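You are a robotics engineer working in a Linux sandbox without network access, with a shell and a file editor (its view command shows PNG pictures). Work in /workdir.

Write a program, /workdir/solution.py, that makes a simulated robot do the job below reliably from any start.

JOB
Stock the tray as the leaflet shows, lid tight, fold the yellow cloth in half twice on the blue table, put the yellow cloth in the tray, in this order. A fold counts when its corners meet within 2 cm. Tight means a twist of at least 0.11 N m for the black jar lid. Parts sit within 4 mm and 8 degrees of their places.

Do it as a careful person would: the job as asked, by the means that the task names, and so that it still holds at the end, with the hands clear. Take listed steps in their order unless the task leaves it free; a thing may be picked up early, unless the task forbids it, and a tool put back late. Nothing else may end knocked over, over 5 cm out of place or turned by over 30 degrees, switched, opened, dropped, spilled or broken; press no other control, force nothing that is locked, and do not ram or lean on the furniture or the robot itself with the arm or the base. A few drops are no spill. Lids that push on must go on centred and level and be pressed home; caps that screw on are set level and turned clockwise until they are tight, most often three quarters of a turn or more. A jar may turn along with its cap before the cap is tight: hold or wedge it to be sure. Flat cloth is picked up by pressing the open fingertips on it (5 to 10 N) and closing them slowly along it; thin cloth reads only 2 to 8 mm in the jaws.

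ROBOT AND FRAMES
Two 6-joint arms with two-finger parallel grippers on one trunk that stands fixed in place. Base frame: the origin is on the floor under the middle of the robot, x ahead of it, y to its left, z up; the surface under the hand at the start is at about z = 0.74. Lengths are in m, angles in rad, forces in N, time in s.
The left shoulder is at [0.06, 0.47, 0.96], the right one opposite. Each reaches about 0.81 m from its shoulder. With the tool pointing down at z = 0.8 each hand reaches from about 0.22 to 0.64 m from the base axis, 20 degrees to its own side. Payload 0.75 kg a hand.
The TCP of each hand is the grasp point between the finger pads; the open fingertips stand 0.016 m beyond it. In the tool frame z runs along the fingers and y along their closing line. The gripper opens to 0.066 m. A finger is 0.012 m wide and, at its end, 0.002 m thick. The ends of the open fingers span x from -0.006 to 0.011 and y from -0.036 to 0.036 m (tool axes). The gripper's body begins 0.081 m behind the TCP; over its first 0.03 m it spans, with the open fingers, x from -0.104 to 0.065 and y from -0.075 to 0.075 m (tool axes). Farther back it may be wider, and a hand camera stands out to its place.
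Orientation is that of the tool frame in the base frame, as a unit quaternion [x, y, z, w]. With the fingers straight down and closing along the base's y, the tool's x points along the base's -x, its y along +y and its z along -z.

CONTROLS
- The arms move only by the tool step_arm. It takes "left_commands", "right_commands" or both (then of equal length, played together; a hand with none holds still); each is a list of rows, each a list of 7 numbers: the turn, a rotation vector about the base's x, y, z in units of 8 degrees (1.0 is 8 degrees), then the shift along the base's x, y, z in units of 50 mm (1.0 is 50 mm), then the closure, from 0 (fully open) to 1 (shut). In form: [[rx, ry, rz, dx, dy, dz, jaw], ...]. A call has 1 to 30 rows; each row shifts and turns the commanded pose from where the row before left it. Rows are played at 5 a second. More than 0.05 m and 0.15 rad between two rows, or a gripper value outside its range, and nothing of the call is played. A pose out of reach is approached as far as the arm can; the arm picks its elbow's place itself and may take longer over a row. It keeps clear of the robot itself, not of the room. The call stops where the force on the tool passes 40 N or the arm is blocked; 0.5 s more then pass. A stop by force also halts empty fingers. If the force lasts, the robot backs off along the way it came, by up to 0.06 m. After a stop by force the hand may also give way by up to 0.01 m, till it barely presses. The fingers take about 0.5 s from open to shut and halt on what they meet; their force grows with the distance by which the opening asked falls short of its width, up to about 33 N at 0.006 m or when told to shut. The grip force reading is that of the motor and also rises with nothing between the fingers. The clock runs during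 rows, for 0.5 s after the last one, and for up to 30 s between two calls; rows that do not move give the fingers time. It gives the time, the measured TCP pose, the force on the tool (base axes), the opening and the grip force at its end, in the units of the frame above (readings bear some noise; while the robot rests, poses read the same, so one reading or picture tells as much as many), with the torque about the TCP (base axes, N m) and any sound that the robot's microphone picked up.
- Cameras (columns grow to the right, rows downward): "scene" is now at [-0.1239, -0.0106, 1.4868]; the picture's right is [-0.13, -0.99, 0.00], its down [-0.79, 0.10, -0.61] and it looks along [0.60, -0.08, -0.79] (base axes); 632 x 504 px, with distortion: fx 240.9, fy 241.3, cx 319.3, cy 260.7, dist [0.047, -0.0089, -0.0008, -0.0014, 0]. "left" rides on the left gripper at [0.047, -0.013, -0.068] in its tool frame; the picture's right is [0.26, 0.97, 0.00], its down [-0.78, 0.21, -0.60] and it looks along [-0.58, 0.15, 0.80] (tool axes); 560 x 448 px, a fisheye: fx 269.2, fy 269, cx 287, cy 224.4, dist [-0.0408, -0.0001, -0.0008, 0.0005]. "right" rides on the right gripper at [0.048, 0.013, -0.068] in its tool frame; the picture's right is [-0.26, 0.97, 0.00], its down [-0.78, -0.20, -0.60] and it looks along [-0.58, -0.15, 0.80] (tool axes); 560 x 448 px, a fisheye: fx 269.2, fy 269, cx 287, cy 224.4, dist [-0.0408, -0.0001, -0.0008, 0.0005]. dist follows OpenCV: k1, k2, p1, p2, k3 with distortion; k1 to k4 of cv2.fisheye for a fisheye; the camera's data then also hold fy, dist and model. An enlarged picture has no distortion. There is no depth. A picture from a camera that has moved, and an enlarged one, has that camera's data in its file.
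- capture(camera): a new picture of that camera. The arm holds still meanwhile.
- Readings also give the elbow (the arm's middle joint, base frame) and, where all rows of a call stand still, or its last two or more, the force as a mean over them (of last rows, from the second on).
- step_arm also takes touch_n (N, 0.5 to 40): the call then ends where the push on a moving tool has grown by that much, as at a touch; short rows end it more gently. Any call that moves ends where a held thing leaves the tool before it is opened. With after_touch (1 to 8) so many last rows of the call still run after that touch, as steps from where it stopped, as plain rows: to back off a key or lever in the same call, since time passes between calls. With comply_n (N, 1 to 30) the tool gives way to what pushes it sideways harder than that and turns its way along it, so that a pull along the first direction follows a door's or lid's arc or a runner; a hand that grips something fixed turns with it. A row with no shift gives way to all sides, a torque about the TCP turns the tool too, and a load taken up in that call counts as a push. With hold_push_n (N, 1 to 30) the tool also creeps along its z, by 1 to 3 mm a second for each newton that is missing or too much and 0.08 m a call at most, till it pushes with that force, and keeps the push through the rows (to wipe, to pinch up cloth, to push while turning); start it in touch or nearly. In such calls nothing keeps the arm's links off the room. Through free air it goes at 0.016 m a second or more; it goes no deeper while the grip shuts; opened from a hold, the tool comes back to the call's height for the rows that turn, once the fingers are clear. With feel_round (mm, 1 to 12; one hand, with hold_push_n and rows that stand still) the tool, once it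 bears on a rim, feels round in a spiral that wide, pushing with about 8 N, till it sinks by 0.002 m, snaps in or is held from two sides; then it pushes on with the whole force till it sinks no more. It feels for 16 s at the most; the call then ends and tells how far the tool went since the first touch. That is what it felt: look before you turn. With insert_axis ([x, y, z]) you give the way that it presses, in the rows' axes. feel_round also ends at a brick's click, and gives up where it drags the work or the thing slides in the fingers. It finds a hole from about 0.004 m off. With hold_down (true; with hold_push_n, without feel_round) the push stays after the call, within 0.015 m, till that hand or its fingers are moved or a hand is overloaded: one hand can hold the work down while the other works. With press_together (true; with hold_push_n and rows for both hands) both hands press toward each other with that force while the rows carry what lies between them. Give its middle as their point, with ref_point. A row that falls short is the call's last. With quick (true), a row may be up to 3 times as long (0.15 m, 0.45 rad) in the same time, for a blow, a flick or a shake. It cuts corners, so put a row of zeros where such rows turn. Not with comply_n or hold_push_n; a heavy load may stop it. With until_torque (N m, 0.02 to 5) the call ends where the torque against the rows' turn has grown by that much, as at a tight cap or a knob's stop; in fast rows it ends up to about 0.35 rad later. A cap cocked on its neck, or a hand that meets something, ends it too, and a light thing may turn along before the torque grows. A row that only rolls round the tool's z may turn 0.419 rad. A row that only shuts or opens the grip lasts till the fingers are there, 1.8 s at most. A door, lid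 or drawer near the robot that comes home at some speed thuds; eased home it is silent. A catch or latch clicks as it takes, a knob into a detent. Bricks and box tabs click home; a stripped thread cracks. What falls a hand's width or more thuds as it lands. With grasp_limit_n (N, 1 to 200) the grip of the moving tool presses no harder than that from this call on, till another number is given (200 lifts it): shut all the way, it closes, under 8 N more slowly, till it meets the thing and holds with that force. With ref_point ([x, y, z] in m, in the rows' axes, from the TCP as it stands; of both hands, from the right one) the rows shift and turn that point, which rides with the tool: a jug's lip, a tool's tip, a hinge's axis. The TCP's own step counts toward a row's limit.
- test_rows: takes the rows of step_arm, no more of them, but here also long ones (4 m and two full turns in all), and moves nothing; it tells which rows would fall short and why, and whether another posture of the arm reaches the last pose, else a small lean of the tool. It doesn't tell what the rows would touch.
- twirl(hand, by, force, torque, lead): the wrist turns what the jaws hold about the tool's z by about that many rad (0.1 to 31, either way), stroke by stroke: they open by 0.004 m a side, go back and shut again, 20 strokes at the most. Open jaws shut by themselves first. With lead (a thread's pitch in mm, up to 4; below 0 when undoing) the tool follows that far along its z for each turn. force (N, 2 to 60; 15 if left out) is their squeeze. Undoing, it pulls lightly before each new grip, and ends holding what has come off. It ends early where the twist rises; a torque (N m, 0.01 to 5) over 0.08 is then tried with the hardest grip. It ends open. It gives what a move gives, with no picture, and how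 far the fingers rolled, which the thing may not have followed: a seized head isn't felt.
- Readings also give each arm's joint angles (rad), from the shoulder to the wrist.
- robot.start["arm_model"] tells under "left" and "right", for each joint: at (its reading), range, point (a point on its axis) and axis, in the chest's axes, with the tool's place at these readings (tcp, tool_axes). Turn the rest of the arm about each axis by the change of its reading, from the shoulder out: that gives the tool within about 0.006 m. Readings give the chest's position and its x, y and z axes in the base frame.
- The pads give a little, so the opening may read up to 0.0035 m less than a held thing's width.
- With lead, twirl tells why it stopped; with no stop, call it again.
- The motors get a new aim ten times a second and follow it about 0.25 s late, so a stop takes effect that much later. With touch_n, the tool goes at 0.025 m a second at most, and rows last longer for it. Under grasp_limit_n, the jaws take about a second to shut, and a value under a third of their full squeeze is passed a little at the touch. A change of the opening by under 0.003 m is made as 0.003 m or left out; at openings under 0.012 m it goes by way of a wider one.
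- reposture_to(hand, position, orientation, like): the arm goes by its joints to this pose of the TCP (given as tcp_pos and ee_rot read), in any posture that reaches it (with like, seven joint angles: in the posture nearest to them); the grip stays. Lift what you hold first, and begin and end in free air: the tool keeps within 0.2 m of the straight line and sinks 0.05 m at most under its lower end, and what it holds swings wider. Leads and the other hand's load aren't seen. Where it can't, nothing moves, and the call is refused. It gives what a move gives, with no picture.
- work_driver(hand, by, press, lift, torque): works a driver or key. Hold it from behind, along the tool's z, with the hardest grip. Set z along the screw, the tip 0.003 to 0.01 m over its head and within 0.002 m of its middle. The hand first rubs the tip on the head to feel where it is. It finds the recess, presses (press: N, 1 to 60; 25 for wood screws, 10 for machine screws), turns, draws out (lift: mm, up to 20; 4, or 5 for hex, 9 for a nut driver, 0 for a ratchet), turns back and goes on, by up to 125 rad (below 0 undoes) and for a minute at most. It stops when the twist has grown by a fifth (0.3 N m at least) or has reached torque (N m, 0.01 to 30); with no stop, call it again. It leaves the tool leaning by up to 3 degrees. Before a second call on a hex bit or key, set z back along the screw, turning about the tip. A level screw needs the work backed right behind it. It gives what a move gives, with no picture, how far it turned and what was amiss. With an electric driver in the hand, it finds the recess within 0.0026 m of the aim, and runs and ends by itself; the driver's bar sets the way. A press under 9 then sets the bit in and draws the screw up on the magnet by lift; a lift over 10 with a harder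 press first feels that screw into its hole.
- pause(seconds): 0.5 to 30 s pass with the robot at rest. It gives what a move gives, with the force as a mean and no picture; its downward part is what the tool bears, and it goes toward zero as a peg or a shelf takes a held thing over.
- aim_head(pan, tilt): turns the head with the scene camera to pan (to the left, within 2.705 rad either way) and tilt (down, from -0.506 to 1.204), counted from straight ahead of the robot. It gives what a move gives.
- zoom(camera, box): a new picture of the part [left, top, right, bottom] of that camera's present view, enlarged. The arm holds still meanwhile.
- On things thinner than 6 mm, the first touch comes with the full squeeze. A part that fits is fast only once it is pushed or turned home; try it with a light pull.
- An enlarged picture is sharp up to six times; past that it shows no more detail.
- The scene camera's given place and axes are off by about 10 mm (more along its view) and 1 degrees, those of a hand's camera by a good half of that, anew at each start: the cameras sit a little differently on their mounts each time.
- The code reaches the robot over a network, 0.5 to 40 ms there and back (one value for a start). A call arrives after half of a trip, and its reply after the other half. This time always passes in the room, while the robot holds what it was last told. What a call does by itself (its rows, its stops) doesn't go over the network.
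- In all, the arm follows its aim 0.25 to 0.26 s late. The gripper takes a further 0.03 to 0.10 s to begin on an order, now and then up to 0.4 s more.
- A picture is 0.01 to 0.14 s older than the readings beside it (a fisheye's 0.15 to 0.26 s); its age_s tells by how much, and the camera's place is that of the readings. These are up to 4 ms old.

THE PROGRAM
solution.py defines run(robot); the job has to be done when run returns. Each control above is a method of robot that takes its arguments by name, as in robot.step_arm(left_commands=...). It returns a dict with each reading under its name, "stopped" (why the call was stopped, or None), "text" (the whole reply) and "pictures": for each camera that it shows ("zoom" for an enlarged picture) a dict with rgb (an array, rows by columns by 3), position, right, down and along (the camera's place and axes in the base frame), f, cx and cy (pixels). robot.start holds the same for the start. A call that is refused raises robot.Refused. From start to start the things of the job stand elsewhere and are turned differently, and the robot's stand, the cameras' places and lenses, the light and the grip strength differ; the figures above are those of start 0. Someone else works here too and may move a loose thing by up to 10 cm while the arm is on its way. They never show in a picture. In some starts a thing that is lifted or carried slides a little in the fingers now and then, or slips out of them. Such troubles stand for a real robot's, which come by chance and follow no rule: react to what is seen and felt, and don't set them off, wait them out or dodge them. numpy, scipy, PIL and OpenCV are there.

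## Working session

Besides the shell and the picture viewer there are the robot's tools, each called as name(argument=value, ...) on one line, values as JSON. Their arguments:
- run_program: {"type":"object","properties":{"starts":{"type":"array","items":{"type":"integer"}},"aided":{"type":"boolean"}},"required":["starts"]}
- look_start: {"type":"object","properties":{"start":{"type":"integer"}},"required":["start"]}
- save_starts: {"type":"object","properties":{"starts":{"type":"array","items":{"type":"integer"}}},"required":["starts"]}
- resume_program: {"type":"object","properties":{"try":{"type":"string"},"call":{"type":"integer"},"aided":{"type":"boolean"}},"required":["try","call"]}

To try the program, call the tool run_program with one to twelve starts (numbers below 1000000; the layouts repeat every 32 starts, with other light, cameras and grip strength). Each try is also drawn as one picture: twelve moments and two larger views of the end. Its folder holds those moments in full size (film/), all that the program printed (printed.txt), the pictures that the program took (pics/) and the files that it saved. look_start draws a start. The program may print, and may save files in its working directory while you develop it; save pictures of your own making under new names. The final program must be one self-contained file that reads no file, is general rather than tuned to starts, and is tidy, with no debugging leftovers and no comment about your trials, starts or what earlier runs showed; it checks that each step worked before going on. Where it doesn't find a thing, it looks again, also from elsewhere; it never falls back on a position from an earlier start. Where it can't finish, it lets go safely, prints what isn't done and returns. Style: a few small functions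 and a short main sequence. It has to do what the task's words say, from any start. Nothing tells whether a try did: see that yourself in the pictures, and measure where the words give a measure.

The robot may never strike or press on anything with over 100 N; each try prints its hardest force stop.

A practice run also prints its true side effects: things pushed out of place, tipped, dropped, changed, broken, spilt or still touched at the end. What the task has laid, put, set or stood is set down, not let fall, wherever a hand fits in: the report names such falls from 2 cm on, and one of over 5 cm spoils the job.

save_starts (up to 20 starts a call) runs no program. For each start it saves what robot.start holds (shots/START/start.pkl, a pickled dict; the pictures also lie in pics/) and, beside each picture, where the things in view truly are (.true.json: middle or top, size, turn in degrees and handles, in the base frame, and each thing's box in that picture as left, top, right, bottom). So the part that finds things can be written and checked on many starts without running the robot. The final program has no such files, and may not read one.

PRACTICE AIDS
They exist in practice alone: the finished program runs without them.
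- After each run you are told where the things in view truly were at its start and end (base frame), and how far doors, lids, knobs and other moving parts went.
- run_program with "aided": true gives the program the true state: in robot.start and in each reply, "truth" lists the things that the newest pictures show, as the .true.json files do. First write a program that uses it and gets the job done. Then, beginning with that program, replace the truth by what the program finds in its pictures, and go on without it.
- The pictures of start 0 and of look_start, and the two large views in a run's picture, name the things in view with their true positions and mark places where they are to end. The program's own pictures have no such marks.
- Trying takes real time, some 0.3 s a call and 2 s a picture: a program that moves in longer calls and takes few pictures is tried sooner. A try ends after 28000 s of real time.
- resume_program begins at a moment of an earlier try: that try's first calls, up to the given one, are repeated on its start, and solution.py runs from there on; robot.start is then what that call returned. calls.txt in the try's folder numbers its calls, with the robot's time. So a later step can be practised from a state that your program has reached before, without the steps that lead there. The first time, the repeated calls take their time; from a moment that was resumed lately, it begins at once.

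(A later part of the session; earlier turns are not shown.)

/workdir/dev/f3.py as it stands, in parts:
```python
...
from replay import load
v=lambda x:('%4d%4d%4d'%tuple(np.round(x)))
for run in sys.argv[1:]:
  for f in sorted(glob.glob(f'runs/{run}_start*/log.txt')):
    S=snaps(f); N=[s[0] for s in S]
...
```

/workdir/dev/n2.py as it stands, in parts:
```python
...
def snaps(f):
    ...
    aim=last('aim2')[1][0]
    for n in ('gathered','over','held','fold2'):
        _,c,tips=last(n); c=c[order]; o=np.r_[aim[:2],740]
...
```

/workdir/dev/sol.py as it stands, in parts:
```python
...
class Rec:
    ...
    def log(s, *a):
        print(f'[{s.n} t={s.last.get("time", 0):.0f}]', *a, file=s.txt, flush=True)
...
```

```bash
cd /workdir && cat dev/replay.py | head -60; cat dev/dummy.py | head -50; sed -n 1,25p dev/access.py; cat > dev/f4.py <<'EOF'
from n2 import *
v=lambda x:('%4d%4d%4d'%tuple(np.round(x)))
arr=lambda s:np.array([float(x) for x in s.split()])*1000
for run in sys.argv[1:]:
  for f in sorted(glob.glob(f'runs/{run}_start*/log.txt')):
    S=snaps(f); N=[s[0] for s in S]
    if 'fold2' not in N: continue
    last=lambda n,b=None:S[max(i for i,x in enumerate(N[:b]) if x==n)]
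    t=last('turned')[1]; near=np.argsort(t[:,0])[:2]; near=near[np.argsort(t[near,2])]
    T=open(f).read(); T=T[T.rindex('] strip'):]; T=T[:T.index('snap gathered')]
    sp=re.findall(r'spot left \[(.*?)\] \[(.*?)\]',T); P=re.findall(r'pinch left \[(.*?)\].*width (\S+).*tips \[(.*?)\] truth \((\[\[.*?\]\])',T)
    at=arr(P[-1][0]); tips=arr(P[-1][2]); c=np.array(eval(P[-1][3]))[near]*1000; g=last('gathered')
    h=last('held'); fin=last('fold2')[1][near]-h[2]['left']
    print(f.split('/')[1][:3],f.split('start')[1][:3].strip('/').ljust(3),len(P),'corners-spot',v(t[near[0]]-at),v(t[near[1]]-at),'shift',sp[-1][1],'tips-spot',v(tips-at),'pinched',v(c[0]-tips),v(c[1]-tips),'gathered',*[v(x-g[2]['left']) for x in g[1][near]],'final',*map(v,fin))
EOF
python3 dev/f4.py 039 041 042
```

```text
import sys; sys.path.insert(0,'/workdir/dev')
import numpy as np, pickle, cv2, glob, os
import sol
from sol import *
def load(run):
    out=[]
    with open(f'{run}/log.pkl','rb') as f:
        while True:
            try: out.append(pickle.load(f))
            except EOFError: return out
def withpics(run,entry):
    n,name,kw,r=entry; r=dict(r); r['pictures']={k:dict(v,rgb=cv2.imread(f'{run}/p{n:04d}_{k}.png')[...,::-1].copy()) for k,v in r['pictures'].items()}
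    return r
class Replay:
    """gives back the logged replies in order, whatever is asked"""
    class Refused(Exception): pass
    def __init__(s,run):
        s.run=run; s.log=load(run); s.start=withpics(run,s.log[0]); s.n=0
    def __getattr__(s,name):
        def call(**kw):
            while True:
                s.n+=1
                if s.log[s.n][1]==name or name=='step_arm': break
            if s.log[s.n][1]!=name: s.n-=1; return s.last
            r=withpics(s.run,s.log[s.n])
            if name=='step_arm':
                while s.log[s.n+1][1]=='step_arm' and False: s.n+=1
                s.last=r
            return r
        return call
def truths(log):
    t={}
    for n,name,kw,r in log:
        for x in r.get('truth') or []: t[x['name']]=x
    return t
def dots(view,pts,col=(255,0,0),scale=2,img=None):
    if img is None: img=cv2.resize(np.uint8(view.rgb),None,fx=scale,fy=scale,interpolation=cv2.INTER_CUBIC)
    for u in (view.project(pts).reshape(-1,2)+0.5)*scale-0.5:
        if abs(u).max()<1e4: cv2.circle(img,(int(u[0]*16),int(u[1]*16)),16,col,-1,cv2.LINE_AA,4)
    return img
def save(name,*imgs,cols=None):
    cols=cols or len(imgs); h=max(i.shape[0] for i in imgs); w=max(i.shape[1] for i in imgs); rows=-(-len(imgs)//cols)
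    out=np.zeros((h*rows,w*cols,3),np.uint8)
    for k,i in enumerate(imgs):
        i=np.uint8(np.clip(i,0,255)); i=i if i.ndim==3 else np.dstack([i]*3)
        out[k//cols*h:k//cols*h+i.shape[0],k%cols*w:k%cols*w+i.shape[1]]=i
    cv2.imwrite(name,out[...,::-1])
def hand_views(run,side,arm,upto=10**9):
    log=load(run); out=[]; last=log[0][3]
    for e in log[1:]:
        if e[0]>upto: break
        if e[1]=='step_arm': last=e[3]
        if e[1] in('capture','zoom') and e[2]['camera']==side:
            arm.reply=last; p=list(withpics(run,e)['pictures'].values())[0]
            v=View(p,arm.camera_correction(arm.q,arm.error),arm.pose,arm.width); v.q=arm.q; v.n=e[0]; out.append(v)
    return out
def recal(run,upto=44):
    rb=Replay(run); b=Bench(rb)
    rb.n=[e[0] for e in rb.log if e[1]=='aim_head'][0]-1
    b.find_tray()
"""kinematic stand-in for smoke tests of the motion code"""
import sys; sys.path.insert(0,'/workdir/dev')
from replay import *
class Dummy:
    class Refused(Exception): pass
    def __init__(s): s.log=[]
    def attach(s,b): s.b=b; s.cmd={a:a.chain(a.q)[0] for a in b.arms}; s.reply={**b.left.reply,**{k:v for k,v in b.right.reply.items() if k.startswith('right')}}; s.off={a:inv(a.chain(a.q)[0])@a.read_pose(a.reply) for a in b.arms}
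    def step_arm(s,left_commands=None,right_commands=None,**kw):
        r=dict(s.reply); r['stopped']=None
        for a,rows in zip(s.b.arms,(left_commands,right_commands)):
            if rows is None: continue
            assert 0<len(rows)<=30
            q=np.array(r[a.side+'_joint angles'])[JOINTS]
            for row in rows:
                assert length(np.array(row[3:6]))<=1.001 and length(np.array(row[:3]))*8<=8.6, row
                s.cmd[a]=nudged(s.cmd[a],np.r_[np.array(row[3:6])*0.05,np.radians(8)*np.array(row[:3])])
                e=a.error; a.error=0*e; q,ok=a.joints_for(s.cmd[a],q); a.error=e
                s.log.append((a.side,a.pose_at(q),q,ok))
            p=a.chain(q)[0]@s.off[a]; full=np.zeros(7); full[JOINTS]=q
            r[a.side+'_joint angles']=full; r[a.side+'_tcp_pos']=p[:3,3]; r[a.side+'_ee_rot']=Rotation.from_matrix(p[:3,:3]).as_quat(); r[a.side+'_grip_width']=max(OPEN*(1-rows[-1][6]),0.003)
        s.reply=r; return r
def bench_of(run,name='cloth'):
    d=Dummy(); b=restore(d,open(sorted(glob.glob(f'/workdir/runs/{run}/*_{name}.state'))[0],'rb').read()); d.attach(b); return b
def box(centre,dx,dy,layers):
    o=Outline.__new__(Outline); c=np.array([(1,1),(-1,1),(-1,-1),(1,-1),(1,1)])*[dx/2,dy/2]+centre[:2]
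    p=np.concatenate([np.linspace(a,b,int(length(b-a)*1000),endpoint=False) for a,b in zip(c,c[1:])])
    o.points=np.c_[p,np.full(len(p),TABLE+THICK*layers)]; o.free=np.ones(len(p),bool); o.layers=layers; o.centre=o.points.mean(0); o.share=dx*dy/SIDE**2; return o
def summary(b,label):
    log=b.robot.log; things=b.obstacles()
    for side,a in zip(('left','right'),b.arms):
        l=[x for x in log if x[0]==side]
        if l: print(f'   {label} {side} rows {len(l)} ik {all(x[3] for x in l)} stretch {max(a.stretch(x[1]) for x in l):.3f} limits {min(min((x[2]-a.limits[:,0]).min(),(a.limits[:,1]-x[2]).min()) for x in l):.2f} q4 {min(x[2][4] for x in l):.2f} clear {min(clearance(x[1],0.03,things) for x in l):.3f} at {min(l,key=lambda x:clearance(x[1],0.03,things))[1][:3,3].round(3)}')
    b.robot.log=[]
if __name__=='__main__':
    def fake_pinch(bench,arm,pick,most=1):
        if pick.cost==np.inf: print('   NO PICK',arm.side); return False
        bench.travel(arm,arm.within_reach(pick.pose@frame((0,0,-0.09)))); arm.move(pick.pose); arm.grip(0); arm.rise(0.008); return True
    sol.pinch=fake_pinch; sol.snap=lambda *a:None; sol.Arm.look=lambda *a:None; sol.cloth_truth=lambda *a:None
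    for run in ('039_start67','039_start69','039_start87','039_start82'):
        b=bench_of(run); b.heap=b.heap[:0]; print(run,b.desk[:3,3],b.spot(0,0)); b.look=lambda *a:type('V',(),{'rgb':0})
        def see(bench,layers=1):
            if holding(b.left) and layers==2: return box(between(b)[:3,3]+(0.18,0.006,0),0.2,0.16,2)
            if holding(b.left):
                h=between(b)[:3,3]; see.last=h[:2]-(0.24,0); return box(h-(0.14,0,0),0.2,SIDE/layers,layers)
            if layers==4: return box(np.r_[0.41,b.spot(0.265,aside(b,0.02,0.13))[1:]],0.16,0.16,4)
            return box(see.last+(0.08,0),0.16,SIDE*2/layers,layers)
        sol.see_cloth=see
        flat=box(b.spot(0.22,0.22),SIDE,SIDE,1); sol.spread=lambda bench:free_edge(bench,flat)
        o=first_fold(b); summary(b,'fold1')
        turn_strip(b,o); summary(b,'turn')
import sys; sys.path.insert(0,'/workdir/dev')
from dummy import *
def bench_at(run,k=1):
    d=Dummy(); b=restore(d,open(sorted(glob.glob(f'/workdir/runs/{run}/*_step.state'))[k],'rb').read()); d.attach(b); return b
if __name__=='__main__':
  for run,at in (('041_start142',(0.555,0.026)),('040_start104',(0.59,-0.079)),('041_start136',(0.56,-0.2,0.746))):
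    b=bench_at(run); lid=b.parts[1]; lid.pose=frame((*at,TABLE)[:3]); things=b.obstacles(lid)
    print(run,[(p.name,p.pose[:3,3].round(3)) for p in b.parts])
    for arm in b.arms:
        for lean in (20,30,36,42,48,55,62):
            out=[]
            for h in range(0,360,5):
                pose=tool(apply(lid.pose,UP*lid.grip),h,lean)@frame(-PINCH)
                if arm.strain(pose)<np.inf: out.append((round(1000*min(clearance(raised(pose,u),0.062,things) for u in (0,0.03))),h,round(arm.stretch(pose),3)))
            print('  ',arm.side,lean,len(out),sorted(out)[::-1][:3])
039 66  1 corners-spot   14  13   7    4  20  16 shift 0. 0. 0. tips-spot   43   4   4 pinched   -7  12  13   -7  22  35 gathered   -5  17   6   -3  34  24 final  -27   9  -7  -35  24   1
039 67  1 corners-spot   -5  27  -2    5  29   9 shift  0. -4.  0. tips-spot   44   4   4 pinched   -6  25   8   -3  31  16 gathered  -15  27   4  -11  35   3 final  -19  30  -3  -12  35  -1
039 76  1 corners-spot    0  21  -2    8  31   0 shift  1. -3.  0. tips-spot   30  -3   4 pinched   -9  17   2   -3  33  22 gathered  -11  14  -3   -5  37  10 final  -18  21 -10  -14  33   9
039 82  1 corners-spot   -2  27  -1    6  27   2 shift  1. -3.  0. tips-spot   44   6   6 pinched   -5  22   2   -6  21  11 gathered  -13  15  -9   -7  24   0 final  -17  17  -1  -17  19   2
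039 85  1 corners-spot    4  23  -1    5  26  13 shift  0. -1.  0. tips-spot   44   1   7 pinched  -16  22  14    1  21  24 gathered  -17  26   5    3  30  11 final  -29  24 -11  -27  21   6
039 91  1 corners-spot    5  26   0    9  28   8 shift  2. -1.  0. tips-spot   45   5   4 pinched  -11  16   8  -16  20  12 gathered  -12  19   2  -16  25   4 final   -1  24   0  -15  30   1
041 128 1 corners-spot    1  30  -2    5  25  15 shift  2. -2.  0. tips-spot   46   2   6 pinched  -10  24  12   -2  17  26 gathered  -13  24   3    1  28  16 final   -6  31 -16  -12  19   9
041 129 1 corners-spot    6  34  -2    7  32   1 shift  3. -3.  0. tips-spot   44   4   5 pinched  -11  33  -1  -15  28   3 gathered  -17  29  -8  -18  28  -5 final   -8  35 -11  -15  36  -4
041 130 1 corners-spot    2  30   0    4  34   6 shift  3. -6.  0. tips-spot   46   5   3 pinched   -8  27   4   -8  33   7 gathered   -6  28   2   -1  32   4 final  -11  29  -9  -11  33  -5
041 132 1 corners-spot    3  30  -2    7  27   4 shift  2. -3.  0. tips-spot   44   6   3 pinched   -6  29  -3   -6  26   5 gathered   -6  26  -7   -8  27  -5 final  -12  25 -10  -15  24  -7
041 134 1 corners-spot    4  18  -1   10  24  11 shift 0. 0. 0. tips-spot   44   5   4 pinched   -6  21  10    0  26  11 gathered   -6  23   2   -5  27  -2 final  -13  19   0  -13  24   1
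041 135 1 corners-spot   -4  28  -3    1  20  -1 shift  3. -3.  0. tips-spot   50   5   4 pinched  -10  25  -1  -12  21   3 gathered   -9  22  -8  -10  22  -1 final  -12  24 -12  -15  25  -8
041 137 1 corners-spot   -1  18  -3   12  14   1 shift  3. -1.  0. tips-spot   44   5   3 pinched   -5  15   2   -5  10  11 gathered   -7  15  -6   -5  15   4 final   -6  16  -8  -12  10   0
041 141 1 corners-spot    4  26  -3   11  26   2 shift -1. -3.  0. tips-spot   29   3   3 pinched   -8  17   9    4  13  24 gathered  -10  16   3    4  23  13 final  -11  24 -11   -9  31   7
042 115 1 corners-spot    1  28  -3    0  25   4 shift -2. -2.  0. tips-spot   45   7   3 pinched  -21  19   5  -15  27  20 gathered  -18  21   0   -7  32  18 final   16  25  12   31  29  -5
042 118 1 corners-spot    4  23   9    6  35  15 shift  0. -1.  0. tips-spot   42   2   2 pinched   -6  16  15    6  22  25 gathered    2  25   4   15  30  12 final   35  -2  -3   50   6 -10
042 128 1 corners-spot    3  32   5    4  16  14 shift  0. -2.  0. tips-spot   46   7   1 pinched   -8  28   1   -6  16  21 gathered   -6  27  -4   -2  23  17 final    5  28  15   30  21 -13
042 129 1 corners-spot    3  33  -3   17  29  14 shift  3. -3.  0. tips-spot   45   4   2 pinched  -13  26  -2   -9  28  28 gathered  -14  23  -5   -3  35  21 final   55   3  12   75   5  -8
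042 130 1 corners-spot    2  28  -3    7  26  -1 shift  2. -3.  0. tips-spot   43   4   4 pinched  -10  28   8   -6  26   7 gathered   -8  29   1   -4  26   0 final    6  27   9    4  25   4
042 132 1 corners-spot    4  28  -3   11  24  -1 shift  2. -1.  0. tips-spot   48   8   4 pinched   -7  19  -4   -8  32   6 gathered   -8  15  -5   -7  35   0 final    0  20  15   19  35  13
042 134 1 corners-spot    2  28  -3    4  13   0 shift  0. -3.  0. tips-spot   48   8   1 pinched  -16  20  -2   -8   8   4 gathered  -18  20   1   -9  11   1 final    6  21  20   12  13  11
042 135 1 corners-spot    0  19   0   -5  30   2 shift  3. -2.  0. tips-spot   44   4   1 pinched  -12  24  12  -14  24  12 gathered   -9  27   9  -11  27   8 final   25  28   7   23  27  13
042 136 1 corners-spot    8  21  -2   12   6   8 shift 2. 2. 0. tips-spot   45   1   2 pinched   -9  32  12    0  11  12 gathered   -6  34  12    2  14   9 final   28  28   7   26   6   3
042 142 1 corners-spot   -2  32  -3    7  32  -1 shift  3. -4.  0. tips-spot   45   5   0 pinched  -15  26   0  -17  24  22 gathered  -11  25  -7   -5  32  22 final    8  31  15   30  28   5
```

```bash
cd /workdir; wc -l src/*.py; cat src/85_handling.py
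```

```text
   94 src/10_geometry.py
  145 src/20_view.py
  258 src/30_arm.py
   80 src/40_tray.py
  144 src/50_parts.py
  209 src/60_bench.py
  292 src/70_stock.py
  110 src/80_cloth.py
  408 src/85_handling.py
   43 src/90_main.py
 1783 total
# ---------------------------------------------------------------- handling the cloth

SPANS = {1: 0.03, 2: 0.049, 4: 0.04}  # by layers: how far apart the fingers are set down for a pinch
PRELOAD = 2
HEMS = {1: {1: 0.024, -1: 0.024}, 2: {1: 0.026, -1: 0.013}}  # by layers and side: how far from its corner an end is pinched
SPRING = {1: 0.012, 2: 0.007}  # by layers: how far a pinched end reaches beyond the fingers when they let go
TILT = 45  # fingers that point along the cloth by so many degrees leave less of a kink in it


class Pick(namedtuple("Pick", "cost spot pose span")):
    """A tool pose from which the fingers, set down a span apart, pinch the cloth at a spot."""

    def moved(self, by):
        return self._replace(pose=shifted(self.pose, by), spot=self.spot._replace(at=self.spot.at + by, rim=self.spot.rim + by))


def fingertips(arm):
    return apply(arm.pose, TIPS)


def level(point, height=0.0):
    return np.r_[point[:2], TABLE + height]


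def holding(*arms):
    return all(arm.closure == 1 and arm.width > 0.0008 for arm in arms)


def heading_of(arm, turn=0.0):
    """The hand's heading after turning it by some degrees, as far as its wrist can roll all over the table."""
    ahead = bearing(arm.pose[:3, 3] - arm.shoulder)
    heading = ahead + wrapped(bearing(np.cross(arm.pose[:3, 1], UP)) - ahead) + turn
    return np.clip(heading, -130 - 35 * arm.sign, 130 - 35 * arm.sign)


def reaching(arm, grip, out=None):
    """Tool pose for this pose of the fingertips, tilted outward as far as the reach needs."""
    axis = unit(np.cross(grip[:3, 3] - arm.shoulder if out is None else out, UP))
    poses = [nudged(grip, np.r_[0, 0, 0, np.radians(tilt) * axis]) @ frame(-TIPS) for tilt in range(0, 75, 3)]
    return next((pose for pose in poses if arm.stretch(pose) < REACH - 0.018), poses[-1])


def carry(grips, way, speed=0.2, out=None):
    """Take the cloth through the poses of the way, in which `grips` gives each hand's fingertips."""
    def misses(pose):
        return max(length(fingertips(arm) - (pose @ grip)[:3, 3]) for arm, grip in grips.items())

    for _ in range(3):  # near the end of its reach, an arm's own friction can stop a move
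        stopped = together({arm: [reaching(arm, pose @ grip, out) for pose in way] for arm, grip in grips.items()}, speed)
        if not holding(*grips) or not stopped and misses(way[-1]) < 0.015:
            break
        way = way[np.argmin([misses(pose) for pose in way]):]
    if not holding(*grips) or misses(way[-1]) > 0.025:
        raise Trouble("the cloth could not be carried")


def draw_along(arm, points, turn=0.0, speed=0.2):
    carry({arm: tool((0, 0, 0), heading_of(arm, turn))}, [frame(point) for point in points], speed)


def pinching(bench, arm, spot, heading, lean, things):
    """A way to close the fingers over the rim at a spot, with the outer one on the table."""
    span, rise = SPANS[spot.layers], THICK * (spot.layers - 0.4)
    centre = frame(level(spot.at + (0.008 - span / 2) * spot.out, rise / 2), rise / span * np.cross(UP, spot.out))
    toe = TIPS + (np.clip(lean / 800, -0.006, 0.007), 0, 0)  # a leaning finger stands on its corner
    pose = centre @ tool((0, 0, 0), heading, lean) @ frame(-toe)
    roll = abs(wrapped(heading - bearing(spot.at - arm.shoulder))) / 90
    cost = effort(arm, pose, span, things) if bench.on_table(spot.at + 0.008 * spot.out) else np.inf
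    return Pick(cost + abs(lean) / 12 + roll ** 2 + max(arm.stretch(pose) - 0.57, 0) * 100, spot, pose, span)


def best_pinching(bench, arm, spots, headings=None, leans=(0, 10, 20, -10, -20, 28, 36)):
    things, best = bench.obstacles(), Pick(np.inf, None, None, None)
    for lean in leans:
        for spot in spots if abs(lean) / 12 < best.cost else ():
            picks = [pinching(bench, arm, spot, heading, lean, things) for heading in headings or bearing(spot.out) + np.array([90, -90])]
            best = min(best, *picks, key=lambda pick: pick.cost)
    return best


def bearing_down(*arms, sliding=None):
    """Options of a move that presses straight down: the soft arms are aimed aslant, but not along a way of sliding."""
    aslant = sum(unit(arm.give(-UP)) for arm in arms)
    return {"hold_push_n": 6, "insert_axis": unit(aslant if sliding is None else aslant - sliding * (sliding @ aslant)).tolist()}


def sweep(arm, spot):
    """Bear down on the open fingertips and close them, while the inner one keeps its place and the outer one the table."""
    arm.play(arm.rest(5), **bearing_down(arm))
    start, span, arm.drive[1] = arm.pose, arm.width, 1
    inward, rise = np.array([0, -np.sign(start[:3, 1] @ spot.out), 0]) / 2, THICK * (spot.layers - 0.4)
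    pivot = frame(apply(start, TIPS + span * inward) + arm.give(-PRELOAD * spot.out))
    widths = np.linspace(span, 0, 10)
    rolls = [rise * (1 / max(width, 0.018) - 1 / max(span, 0.018)) * np.cross(UP, spot.out) for width in widths]
    poses = [pivot @ frame(turn=roll) @ frame(turn=turn_of(start)) @ frame(-TIPS - width * inward) for width, roll in zip(widths, rolls)]
    rows, arm.closure = arm.rows(poses + poses[-1:], [1] * 11), 1.0
    rows = [row[:6] + [closure_for(width)] for row, width in zip(rows, [span, *widths])]
    stopped = arm.play(rows + arm.rest(2), **bearing_down(arm, sliding=spot.out))
    trace("sweep", arm.side, arm.width, "moved", np.round(1000 * (fingertips(arm) - apply(start, TIPS)), 1), "of", round(500 * span), arm.force, (stopped or "")[:40])  #DEV
    if arm.width > 0.012:
        arm.closure = closure_for(arm.width)


def pinch(bench, arm, pick, most=OPEN):
    """Pinch the cloth up where the hand's camera finds the spot; gives whether the hand holds it."""
    for attempt in range(3 * (pick.cost < np.inf)):
        arm.closure = closure_for(pick.span)
        bench.travel(arm, arm.within_reach(pick.pose @ frame((0, 0, -0.09))))
        radius = length(pick.spot.rim - pick.spot.at).max() + 0.06
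        shift, miss = Outline(bench, arm.look(), pick.spot.at, radius, pick.spot.layers).shift_of(pick.spot)
        trace("spot", arm.side, pick.spot.at, np.round(shift * 1000), round(miss * 1000, 1))  #DEV
        if miss > 0.0045:
            break
        pick = pick.moved(shift)
        arm.move(raised(pick.pose, 0.03))
        arm.lower(shifted(pick.pose, unit(arm.give(UP)) * (0.004 + 0.001 * pick.spot.layers)))
        for _ in range(2):
            if arm.closure < 1:
                sweep(arm, pick.spot)
        trace("off", np.round(1000 * (fingertips(arm) - apply(pick.pose, TIPS) + pick.span / 2 * pick.spot.out), 1))  #DEV
        arm.rise(0.008)
        arm.look(); trace("pinch", arm.side, pick.spot.at, round(bearing(pick.spot.out)), np.round(pick.pose[:3, 2], 2), "width", arm.width, attempt, "tips", fingertips(arm), "truth", cloth_truth(arm))  #DEV
        if holding(arm) and (arm.width < most or attempt):
            return True
        pick = pick.moved(-0.006 * (not holding(arm)) * pick.spot.out)
        release(arm, width=pick.span)
    return False


def pinch_all(bench, picks):
    return all(pinch(bench, arm, pick) for arm, pick in picks.items())


def release(*arms, width=0.04, back=0.045):
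    for arm in arms:
        arm.closure = closure_for(width)
    poses = {arm: raised(arm.pose, width / 2 * abs(arm.pose[2, 1])) for arm in arms}  # a tilted hand's lower finger sinks
    together({arm: [pose] * 4 + [arm.within_reach(raised(pose @ frame(-back * UP), up)) for up in (0, 0.07)]
              for arm, pose in poses.items()}, 0.12)


def put_down(bench):
    """Whatever the hands still hold of the cloth, lay it on the free table."""
    for arm in bench.arms[::-1]:
        if holding(arm) and not (arm is bench.right and holding(bench.left)):
            way = [level(fingertips(arm), 0.4), bench.spot(0.12, 0.15, 0.4), bench.spot(0.25, 0.22 + 0.1 * arm.sign, 0.04)]
            together({arm: [reaching(arm, tool(point, heading_of(arm))) for point in way]})
        release(arm)
        bench.park(arm)


def aside(bench, y, least):
    """How far from the tray to work so as to be at this y between the arms, but at least so far."""
    return max(y - bench.spot(0, 0)[1], least)


def between(bench):
    """The level pose between the two pinches whose y axis points from the right one to the left one."""
    left, right = map(fingertips, bench.arms)
    return frame((left + right) / 2, np.radians(bearing(left - right) - 90) * UP)


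def lay(bench, grips, y, drop, end, tilt=0):
    """Let the cloth hang by this drop before the table, and draw it over the near edge till the hands are at `end`."""
    path = (0.07, drop + 0.05, 0), (-0.03, drop + 0.03, 0), (-0.03, drop - 0.05, 0), (0.1, drop - 0.09, tilt / 3), (end, 0.11, tilt)
    start, way = between(bench), [bench.desk @ frame((x, apply(inv(bench.desk), bench.spot(0, y))[1], z), (0, -np.radians(a), 0)) for x, z, a in path]
    start[2, 3] = max(start[2, 3] + 0.1, TABLE + 0.14)
    carry(grips, [nudged(start, part * gap(start, way[0])) for part in np.linspace(0, 1, 5)] + way[1:2])
    carry(grips, way[2:], 0.12)


def lay_out(bench, margin, drop):
    """Lay the cloth out from whatever the hands hold; the right one keeps this margin from the tray."""
    yaw, span = bearing(bench.desk[:3, 0]), min(length(fingertips(bench.left) - fingertips(bench.right)), 0.34)
    turn, apart = wrapped(yaw - bearing(between(bench)[:3, 0])), np.clip((0.27 - span) * 5, 0, 0.5)
    trace("apart", round(span, 3), round(turn))  #DEV
    grips = {arm: frame((0, arm.sign * span / 2, 0), (-arm.sign * apart, 0, 0)) @ tool((0, 0, 0), heading_of(arm, turn) - yaw)
             for arm in bench.arms}
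    lay(bench, grips, margin + span / 2, drop, drop - 0.025)


def set_down(bench):
    """Draw the cloth out to its end, lower it as far as there is room for the hands, and open the right one."""
    things, paths = bench.obstacles(), {}
    for arm in bench.arms:
        poses = [reaching(arm, tool(level(fingertips(arm) + (0.12 - z) * 0.7 * bench.desk[:3, 0], z), heading_of(arm)))
                 for z in np.arange(0.02, 0.1, 0.01)]
        paths[arm] = [next((pose for pose in poses if clearance(pose, 0.05, things) > 0.008), arm.pose)]
    together(paths, 0.12)
    release(bench.right)


# ---------------------------------------------------------------- spreading the cloth

# two tips and the picks to take them: none for a left hand that keeps its hold, only the left one's to fetch the right tip
Chord = namedtuple("Chord", "cost picks left right")


def shake_out(bench, anchor):
    """Lift the cloth by a tip with the left hand, let it hang, and draw it out on the table, keeping hold.

    What lies farthest from where it was held before (the anchor) is likely to be a corner. Gives the tip's doubt."""
    arm, way, outline = bench.left, unit(bench.spot(0.3, 0.4) - bench.spot(0, 0)), see_cloth(bench)
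    tips, choices = list(outline.tips()), []
    fars = [0.2 if anchor is None else length(tip.at - anchor) for tip in tips]
    for tip, far in zip(tips, fars):
        pick = best_pinching(bench, arm, outline.spots(tip))
        doubt = min(tip.doubt, 1) if far > max(0.25, max(fars) - 0.02) else tip.doubt + 1
        choices.append((pick.cost / 4 + doubt + 5 * (far < 0.12), doubt, pick))
    for _, doubt, pick in sorted(choices, key=lambda c: c[0])[:4]:
        if pinch(bench, arm, pick):
            start = bench.spot(0.03, aside(bench, -0.135, 0.02))
            draw_along(arm, [level(fingertips(arm), 0.04), level((pick.spot.at + outline.centre) / 2, 0.25)])
            path = [(0.12, 0.48), (0, 0.48), (0.03, 0.44), (0.13, 0.39), (0.29, 0.23), (0.445, 0.04), (0.465, 0.02)]
            turn = wrapped(2 * (bearing(way) - bearing(pick.spot.out))) / 2
            draw_along(arm, [level(start + far * way, z) for far, z in path], turn, 0.17)
            return doubt
    raise Trouble("the cloth could not be picked up")


def hands_apart(one, other):
    return all(hand_distance(apply(inv(a) @ b, BODY), OPEN).min() > 0.02 for a, b in ((one, other), (other, one)))


def chords(bench, outline, anchor, known):
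    """Pairs of places by which the cloth may hang open. What is `known` of a tip counts more than its looks."""
    left, right = bench.arms
    tips = [tip._replace(doubt=min([tip.doubt, 3] + [k.doubt for k in known if length(k.at - tip.at) < 0.06]))
            for tip in outline.tips()]
    lefts = [({left: best_pinching(bench, left, outline.spots(tip))}, tip) for tip in tips] + [({}, anchor)] * bool(anchor)
    for fetching, tip in lefts[:len(tips)]:
        pick = best_pinching(bench, right, outline.spots(tip))
        for picks, other in lefts:
            far, doubts = length(other.at - tip.at), tip.doubt + min(other.doubt, 3)
            if far > 0.35 and other is anchor and outline.share < 0.7:  # opposite corners would fold it in two
                side = best_pinching(bench, right, outline.beside(tip, 0.09))
                yield Chord(side.cost / 4 + doubts + 2, {right: side}, other, tip._replace(doubt=3))
            if 0.18 < far < 0.35:
                cost = sum(p.cost / 4 + 1.5 for p in picks.values()) + np.clip(3 * (1 - outline.share), 0.3, 1.5) * doubts
                cost += abs(far - 0.305) / 0.04 + outline.bulge(tip.at, other.at) / 0.01 + 4 * (far < 0.29 and outline.share > 0.6)
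                if not known:
                    yield Chord(cost + fetching[left].cost / 4 + 3.5, fetching, other, tip)
                if cost + pick.cost < np.inf and (other.at - tip.at) @ bench.desk[:3, 1] > -0.05:
                    if hands_apart(pick.pose, picks[left].pose if picks else left.pose):
                        yield Chord(cost + pick.cost / 4, {**picks, right: pick}, other, tip)


def fetch(bench, chord):
    """Draw the tip in the left hand to where the right one can take it; gives the places of the chord's tips then."""
    arm, goal = bench.left, bench.spot(0.06, aside(bench, -0.1, 0.07))
    away = chord.left.at - goal
    turn = wrapped(2 * (bearing(away) - bearing(chord.picks[arm].spot.out))) / 2
    draw_along(arm, [level(fingertips(arm), 0.04), level(goal + 0.03 * unit(away), 0.04), level(goal, 0.015)], turn, 0.15)
    release(arm)
    return [chord.right._replace(at=goal), chord.left._replace(at=goal + unit(away) * min(length(away), 0.3))]


def free_edge(bench, outline):
    """The picks at the two ends of the cloth's near edge, if that lies flat, whole and within reach."""
    end = outline.end(-bench.desk[:3, 0], 0.06)
    trace("step", round(outline.share, 2), "end", round(end.width, 3), round(end.flaw, 3), round(bearing(end.pose[:3, 0])))  #DEV
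    if outline.share > 0.6 and abs(end.width - SIDE) < 0.028 and end.flaw < 0.02:
        picks = {arm: best_pinching(bench, arm, [outline.on_end(end, arm.sign, HEMS[1][arm.sign])], [bearing(end.pose[:3, 0]) + 90 * arm.sign])
                 for arm in bench.arms}
        return picks if all(pick.cost < np.inf for pick in picks.values()) else None


def spread(bench):
    """Open the cloth out until one of its edges lies free towards the robot; gives the picks at its two ends."""
    left, doubt, lays, known = bench.left, 3, 0, []
    for _ in range(18):
        bench.park(*[arm for arm in bench.arms if not holding(arm)])
        outline, anchor = see_cloth(bench), Tip(level(fingertips(left)), None, doubt) if holding(left) else None
        snap(bench, "spread", outline)  #DEV
        edge = free_edge(bench, outline)
        good = [chord for chord in chords(bench, outline, anchor, known) if chord.cost < 11] if not edge and lays < 4 else []
        chord, known = min(good, key=lambda chord: chord.cost, default=None), []
        trace("chord", *((round(chord.cost, 1), {a.side: p.spot.at.round(2)[:2] for a, p in chord.picks.items()}, round(chord.left.doubt, 1), round(chord.right.doubt, 1)) if chord else ()))  #DEV
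        if anchor and (not chord or left in chord.picks):
            release(left)
        if edge:
            return edge
        if not chord:
            bench.park()
            doubt, lays = shake_out(bench, anchor and anchor.at), 0
        elif not pinch_all(bench, chord.picks):
            release(*chord.picks)
            lays += 0.5
        elif bench.right not in chord.picks:
            known, lays = fetch(bench, chord), lays + 0.5
        else:
            margin, drop = (0.05, 0.29) if chord.right.doubt < 2 or outline.share > 0.7 else (0.1, 0.26)
            lay_out(bench, aside(bench, -0.11, margin), drop)
            set_down(bench)
            doubt, lays = chord.left.doubt + 0.5, lays + 1
    raise Trouble("the cloth could not be spread out")


# ---------------------------------------------------------------- folding the cloth

def fold(bench, end, layers, tilt, leans):
    """Bring the held corners down on those of this end and let go; gives the cloth's outline."""
    out, turn, grips = end.pose[:3, 0], frame(turn=turn_of(end.pose)) @ frame(turn=(0, np.radians(tilt), 0)), {}
    for arm, lean in zip(bench.arms, leans):
        at = frame(level(end.place(arm.sign, HEMS[layers][arm.sign], SPRING[layers])))
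        grips[arm] = at @ turn @ tool((0, 0, 0), 90 * arm.sign, lean)
    far = (end.pose[:3, 3] - between(bench)[:3, 3]) @ out
    path = (0.26, 0.05), (0.205, 0.095), (0.14, 0.115), (0.05, 0.065), (0.015, 0.018 + 0.004 * layers)
    way = [frame(z * UP - x * out) for x, z in path if x < far - 0.02]
    trace("aim", layers, [end.corners[s].round(4).tolist() for s in (1, -1)], round(bearing(out)))  #DEV
    carry(grips, way[:-1], 0.1, bench.desk[:3, 0]); way = way[-1:]; snap(bench, "over"); [trace("eye", a.side, a.look() and 0) for a in bench.arms]  #DEV
    carry(grips, way, 0.1, bench.desk[:3, 0])
    carry(grips, [frame((0.004 + 0.004 * layers) * UP)], 0.05, bench.desk[:3, 0])
    snap(bench, "held")  #DEV
    release(*grips, width=SPANS[layers], back=0.02)
    bench.park()
    return see_cloth(bench, 2 * layers)


def first_fold(bench):
    """Lay the cloth out by one edge and bring that back onto the one that trails."""
    if not pinch_all(bench, spread(bench)):
        raise Trouble("the cloth could not be picked up")
    span = min(length(fingertips(bench.left) - fingertips(bench.right)) + 0.004, SIDE - sum(HEMS[1].values()))
    grips = {arm: tool((0, arm.sign * span / 2, 0), -90 * arm.sign) for arm in bench.arms}
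    lay(bench, grips, aside(bench, 0.06, 0.2), 0.3, max(TRUNK[0] + 0.16 - bench.desk[0, 3], 0.025) + 0.24, TILT)
    outline = see_cloth(bench)
    end = outline.end(-between(bench)[:3, 0])
    snap(bench, "lay", outline)  #DEV
    trace("trailing", 1, round(end.width, 3), round(end.flaw, 3), round(bearing(end.pose[:3, 0])), end.pose[:3, 3].round(4))  #DEV
    if abs(end.width - SIDE) > 0.02 or end.flaw > 0.022 or apply(inv(end.pose), between(bench)[:3, 3])[0] > -0.195:
        raise Trouble("the cloth did not lie flat")
    outline = fold(bench, end, 1, TILT, (0, 0))
    snap(bench, "fold1", outline)  #DEV
    return outline


def bear_on(bench, grips, width):
    """Press on the cloth with the fingertips at these poses, so far apart."""
    for arm, grip in grips.items():
        arm.closure, pose = closure_for(width), reaching(arm, grip)
        bench.travel(arm, arm.within_reach(raised(pose, 0.035)))
        arm.lower(raised(pose, 0.006))
    play_both({arm: arm.rest(5) for arm in grips}, **bearing_down(*grips))
    for arm in grips:
        arm.drive[1] = 1
        trace("bear", arm.side, fingertips(arm), np.round(1000 * (fingertips(arm) - grips[arm][:3, 3]), 1), arm.force)  #DEV


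def lift(*arms):
    together({arm: [arm.within_reach(raised(arm.pose, 0.05))] for arm in arms}, 0.12)


def turn_strip(bench, outline):
    """Slide the strip round under two fingertips, till its right end faces the robot."""
    start = outline.end(-bench.desk[:3, 0], 0.1).pose @ frame((-SIDE / 4, 0, 0), np.pi * UP)
    goal = frame(bench.spot(0.185, aside(bench, 0.02, 0.13), start[2, 3] - TABLE), turn_of(bench.desk) - np.pi / 2 * UP)
    grips = {bench.left: tool((-0.04, 0.11, 0), 90), bench.right: tool((0, -0.12, 0), 170)}
    bear_on(bench, {arm: start @ grip for arm, grip in grips.items()}, 0)
    way = [nudged(start, gap(start, goal) * [min(1.4 * part, 1), part ** 2, 1, 1, 1, part]) for part in np.linspace(0, 1, 7)[1:]]
    spots = {arm: shifted(grip, apply(inv(start), fingertips(arm)) - grip[:3, 3]) for arm, grip in grips.items()}
    together({arm: [reaching(arm, pose @ grip) for pose in way] for arm, grip in spots.items()}, 0.11, **bearing_down(*grips, sliding=np.eye(3)[0]))
    lift(*grips)
    bench.park()
    outline = see_cloth(bench, 2)
    snap(bench, "turned", outline)  #DEV
    return outline


def second_fold(bench, outline):
    """Draw the strip nearer by its near end and bring that over onto the far one, with the hands leaning apart."""
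    (left, right), near = bench.arms, outline.end(-bench.desk[:3, 0], 0.25)
    ahead = bearing(near.pose[:3, 0]) + 180
    trace("strip", round(outline.share, 3), round(near.width, 3), round(near.flaw, 3), round(ahead), [near.corners[s].round(4).tolist() for s in (1, -1)])  #DEV
    for arm, leans, most in (left, (0, -6), 0.0055), (right, (-8, -14, -20, -26), OPEN):
        spot = outline.on_end(near, arm.sign, HEMS[2][arm.sign])
        if not pinch(bench, arm, best_pinching(bench, arm, [spot], [ahead + 90 * arm.sign], leans), most):
            raise Trouble("the cloth could not be picked up")
        if arm is left:
            left.move(tool(fingertips(left), ahead + 90, -26) @ frame(-TIPS), speed=0.15)
    start, span = between(bench)[:3, 3], near.width - sum(HEMS[2].values())
    grips = {arm: tool((0, arm.sign * span / 2, 0), 90 * arm.sign, -22) for arm in bench.arms}
    carry(grips, [frame(level((x, start[1]), z), turn_of(bench.desk)) for x, z in ((start[0] - 0.015, 0.05), (TRUNK[0] + 0.035, 0.08))], 0.08)
    outline = see_cloth(bench, 2)
    far = outline.end(bench.desk[:3, 0], 0.08)
    snap(bench, "gathered", outline)  #DEV
    trace("trailing", 2, round(far.width, 3), round(far.flaw, 3), round(bearing(far.pose[:3, 0])), far.pose[:3, 3].round(4))  #DEV
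    outline = fold(bench, far, 2, 24, (-24, -12))
    snap(bench, "fold2", outline)  #DEV
    return outline


def stow(bench, outline):
    """Draw the folded cloth by its last crease round and over the tray's wall, so that its layers stay flat."""
    arm, end = bench.right, outline.end(-bench.desk[:3, 0])
    spot = outline.on_end(end, 1, end.width / 2)
    if not pinch(bench, arm, best_pinching(bench, arm, [spot], [bearing(spot.out) - 90], (12, 20, 28, 36, 44))):
        raise Trouble("the folded cloth could not be picked up")
    snap(bench, "stow1")  #DEV
    well, height = bench.tray.pose @ frame((*Tray.WELL, 0)), 0.055
    (x, y, _), yaw = apply(inv(well), spot.at - SIDE / 4 * spot.out), np.radians(wrapped(bearing(spot.out) - bearing(-well[:3, 0])))
    way = [frame((x - x * np.sin(a), y - x + x * np.cos(a), height), (yaw * (1 - a / 1.57) + a) * UP) for a in np.linspace(0, 1.57, 6)]
    way += [frame((0, y, z), 1.57 * UP) for y, z in ((0.03, height), (-0.005, 0.02))]
    for part in (way[:2], way[2:]):
        carry({arm: tool((0.032 - SIDE / 4, 0, 0), 90, 12)}, [well @ pose for pose in part], 0.08)
    release(arm, width=0.05)
    bench.park()
    snap(bench, "end")  #DEV
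```

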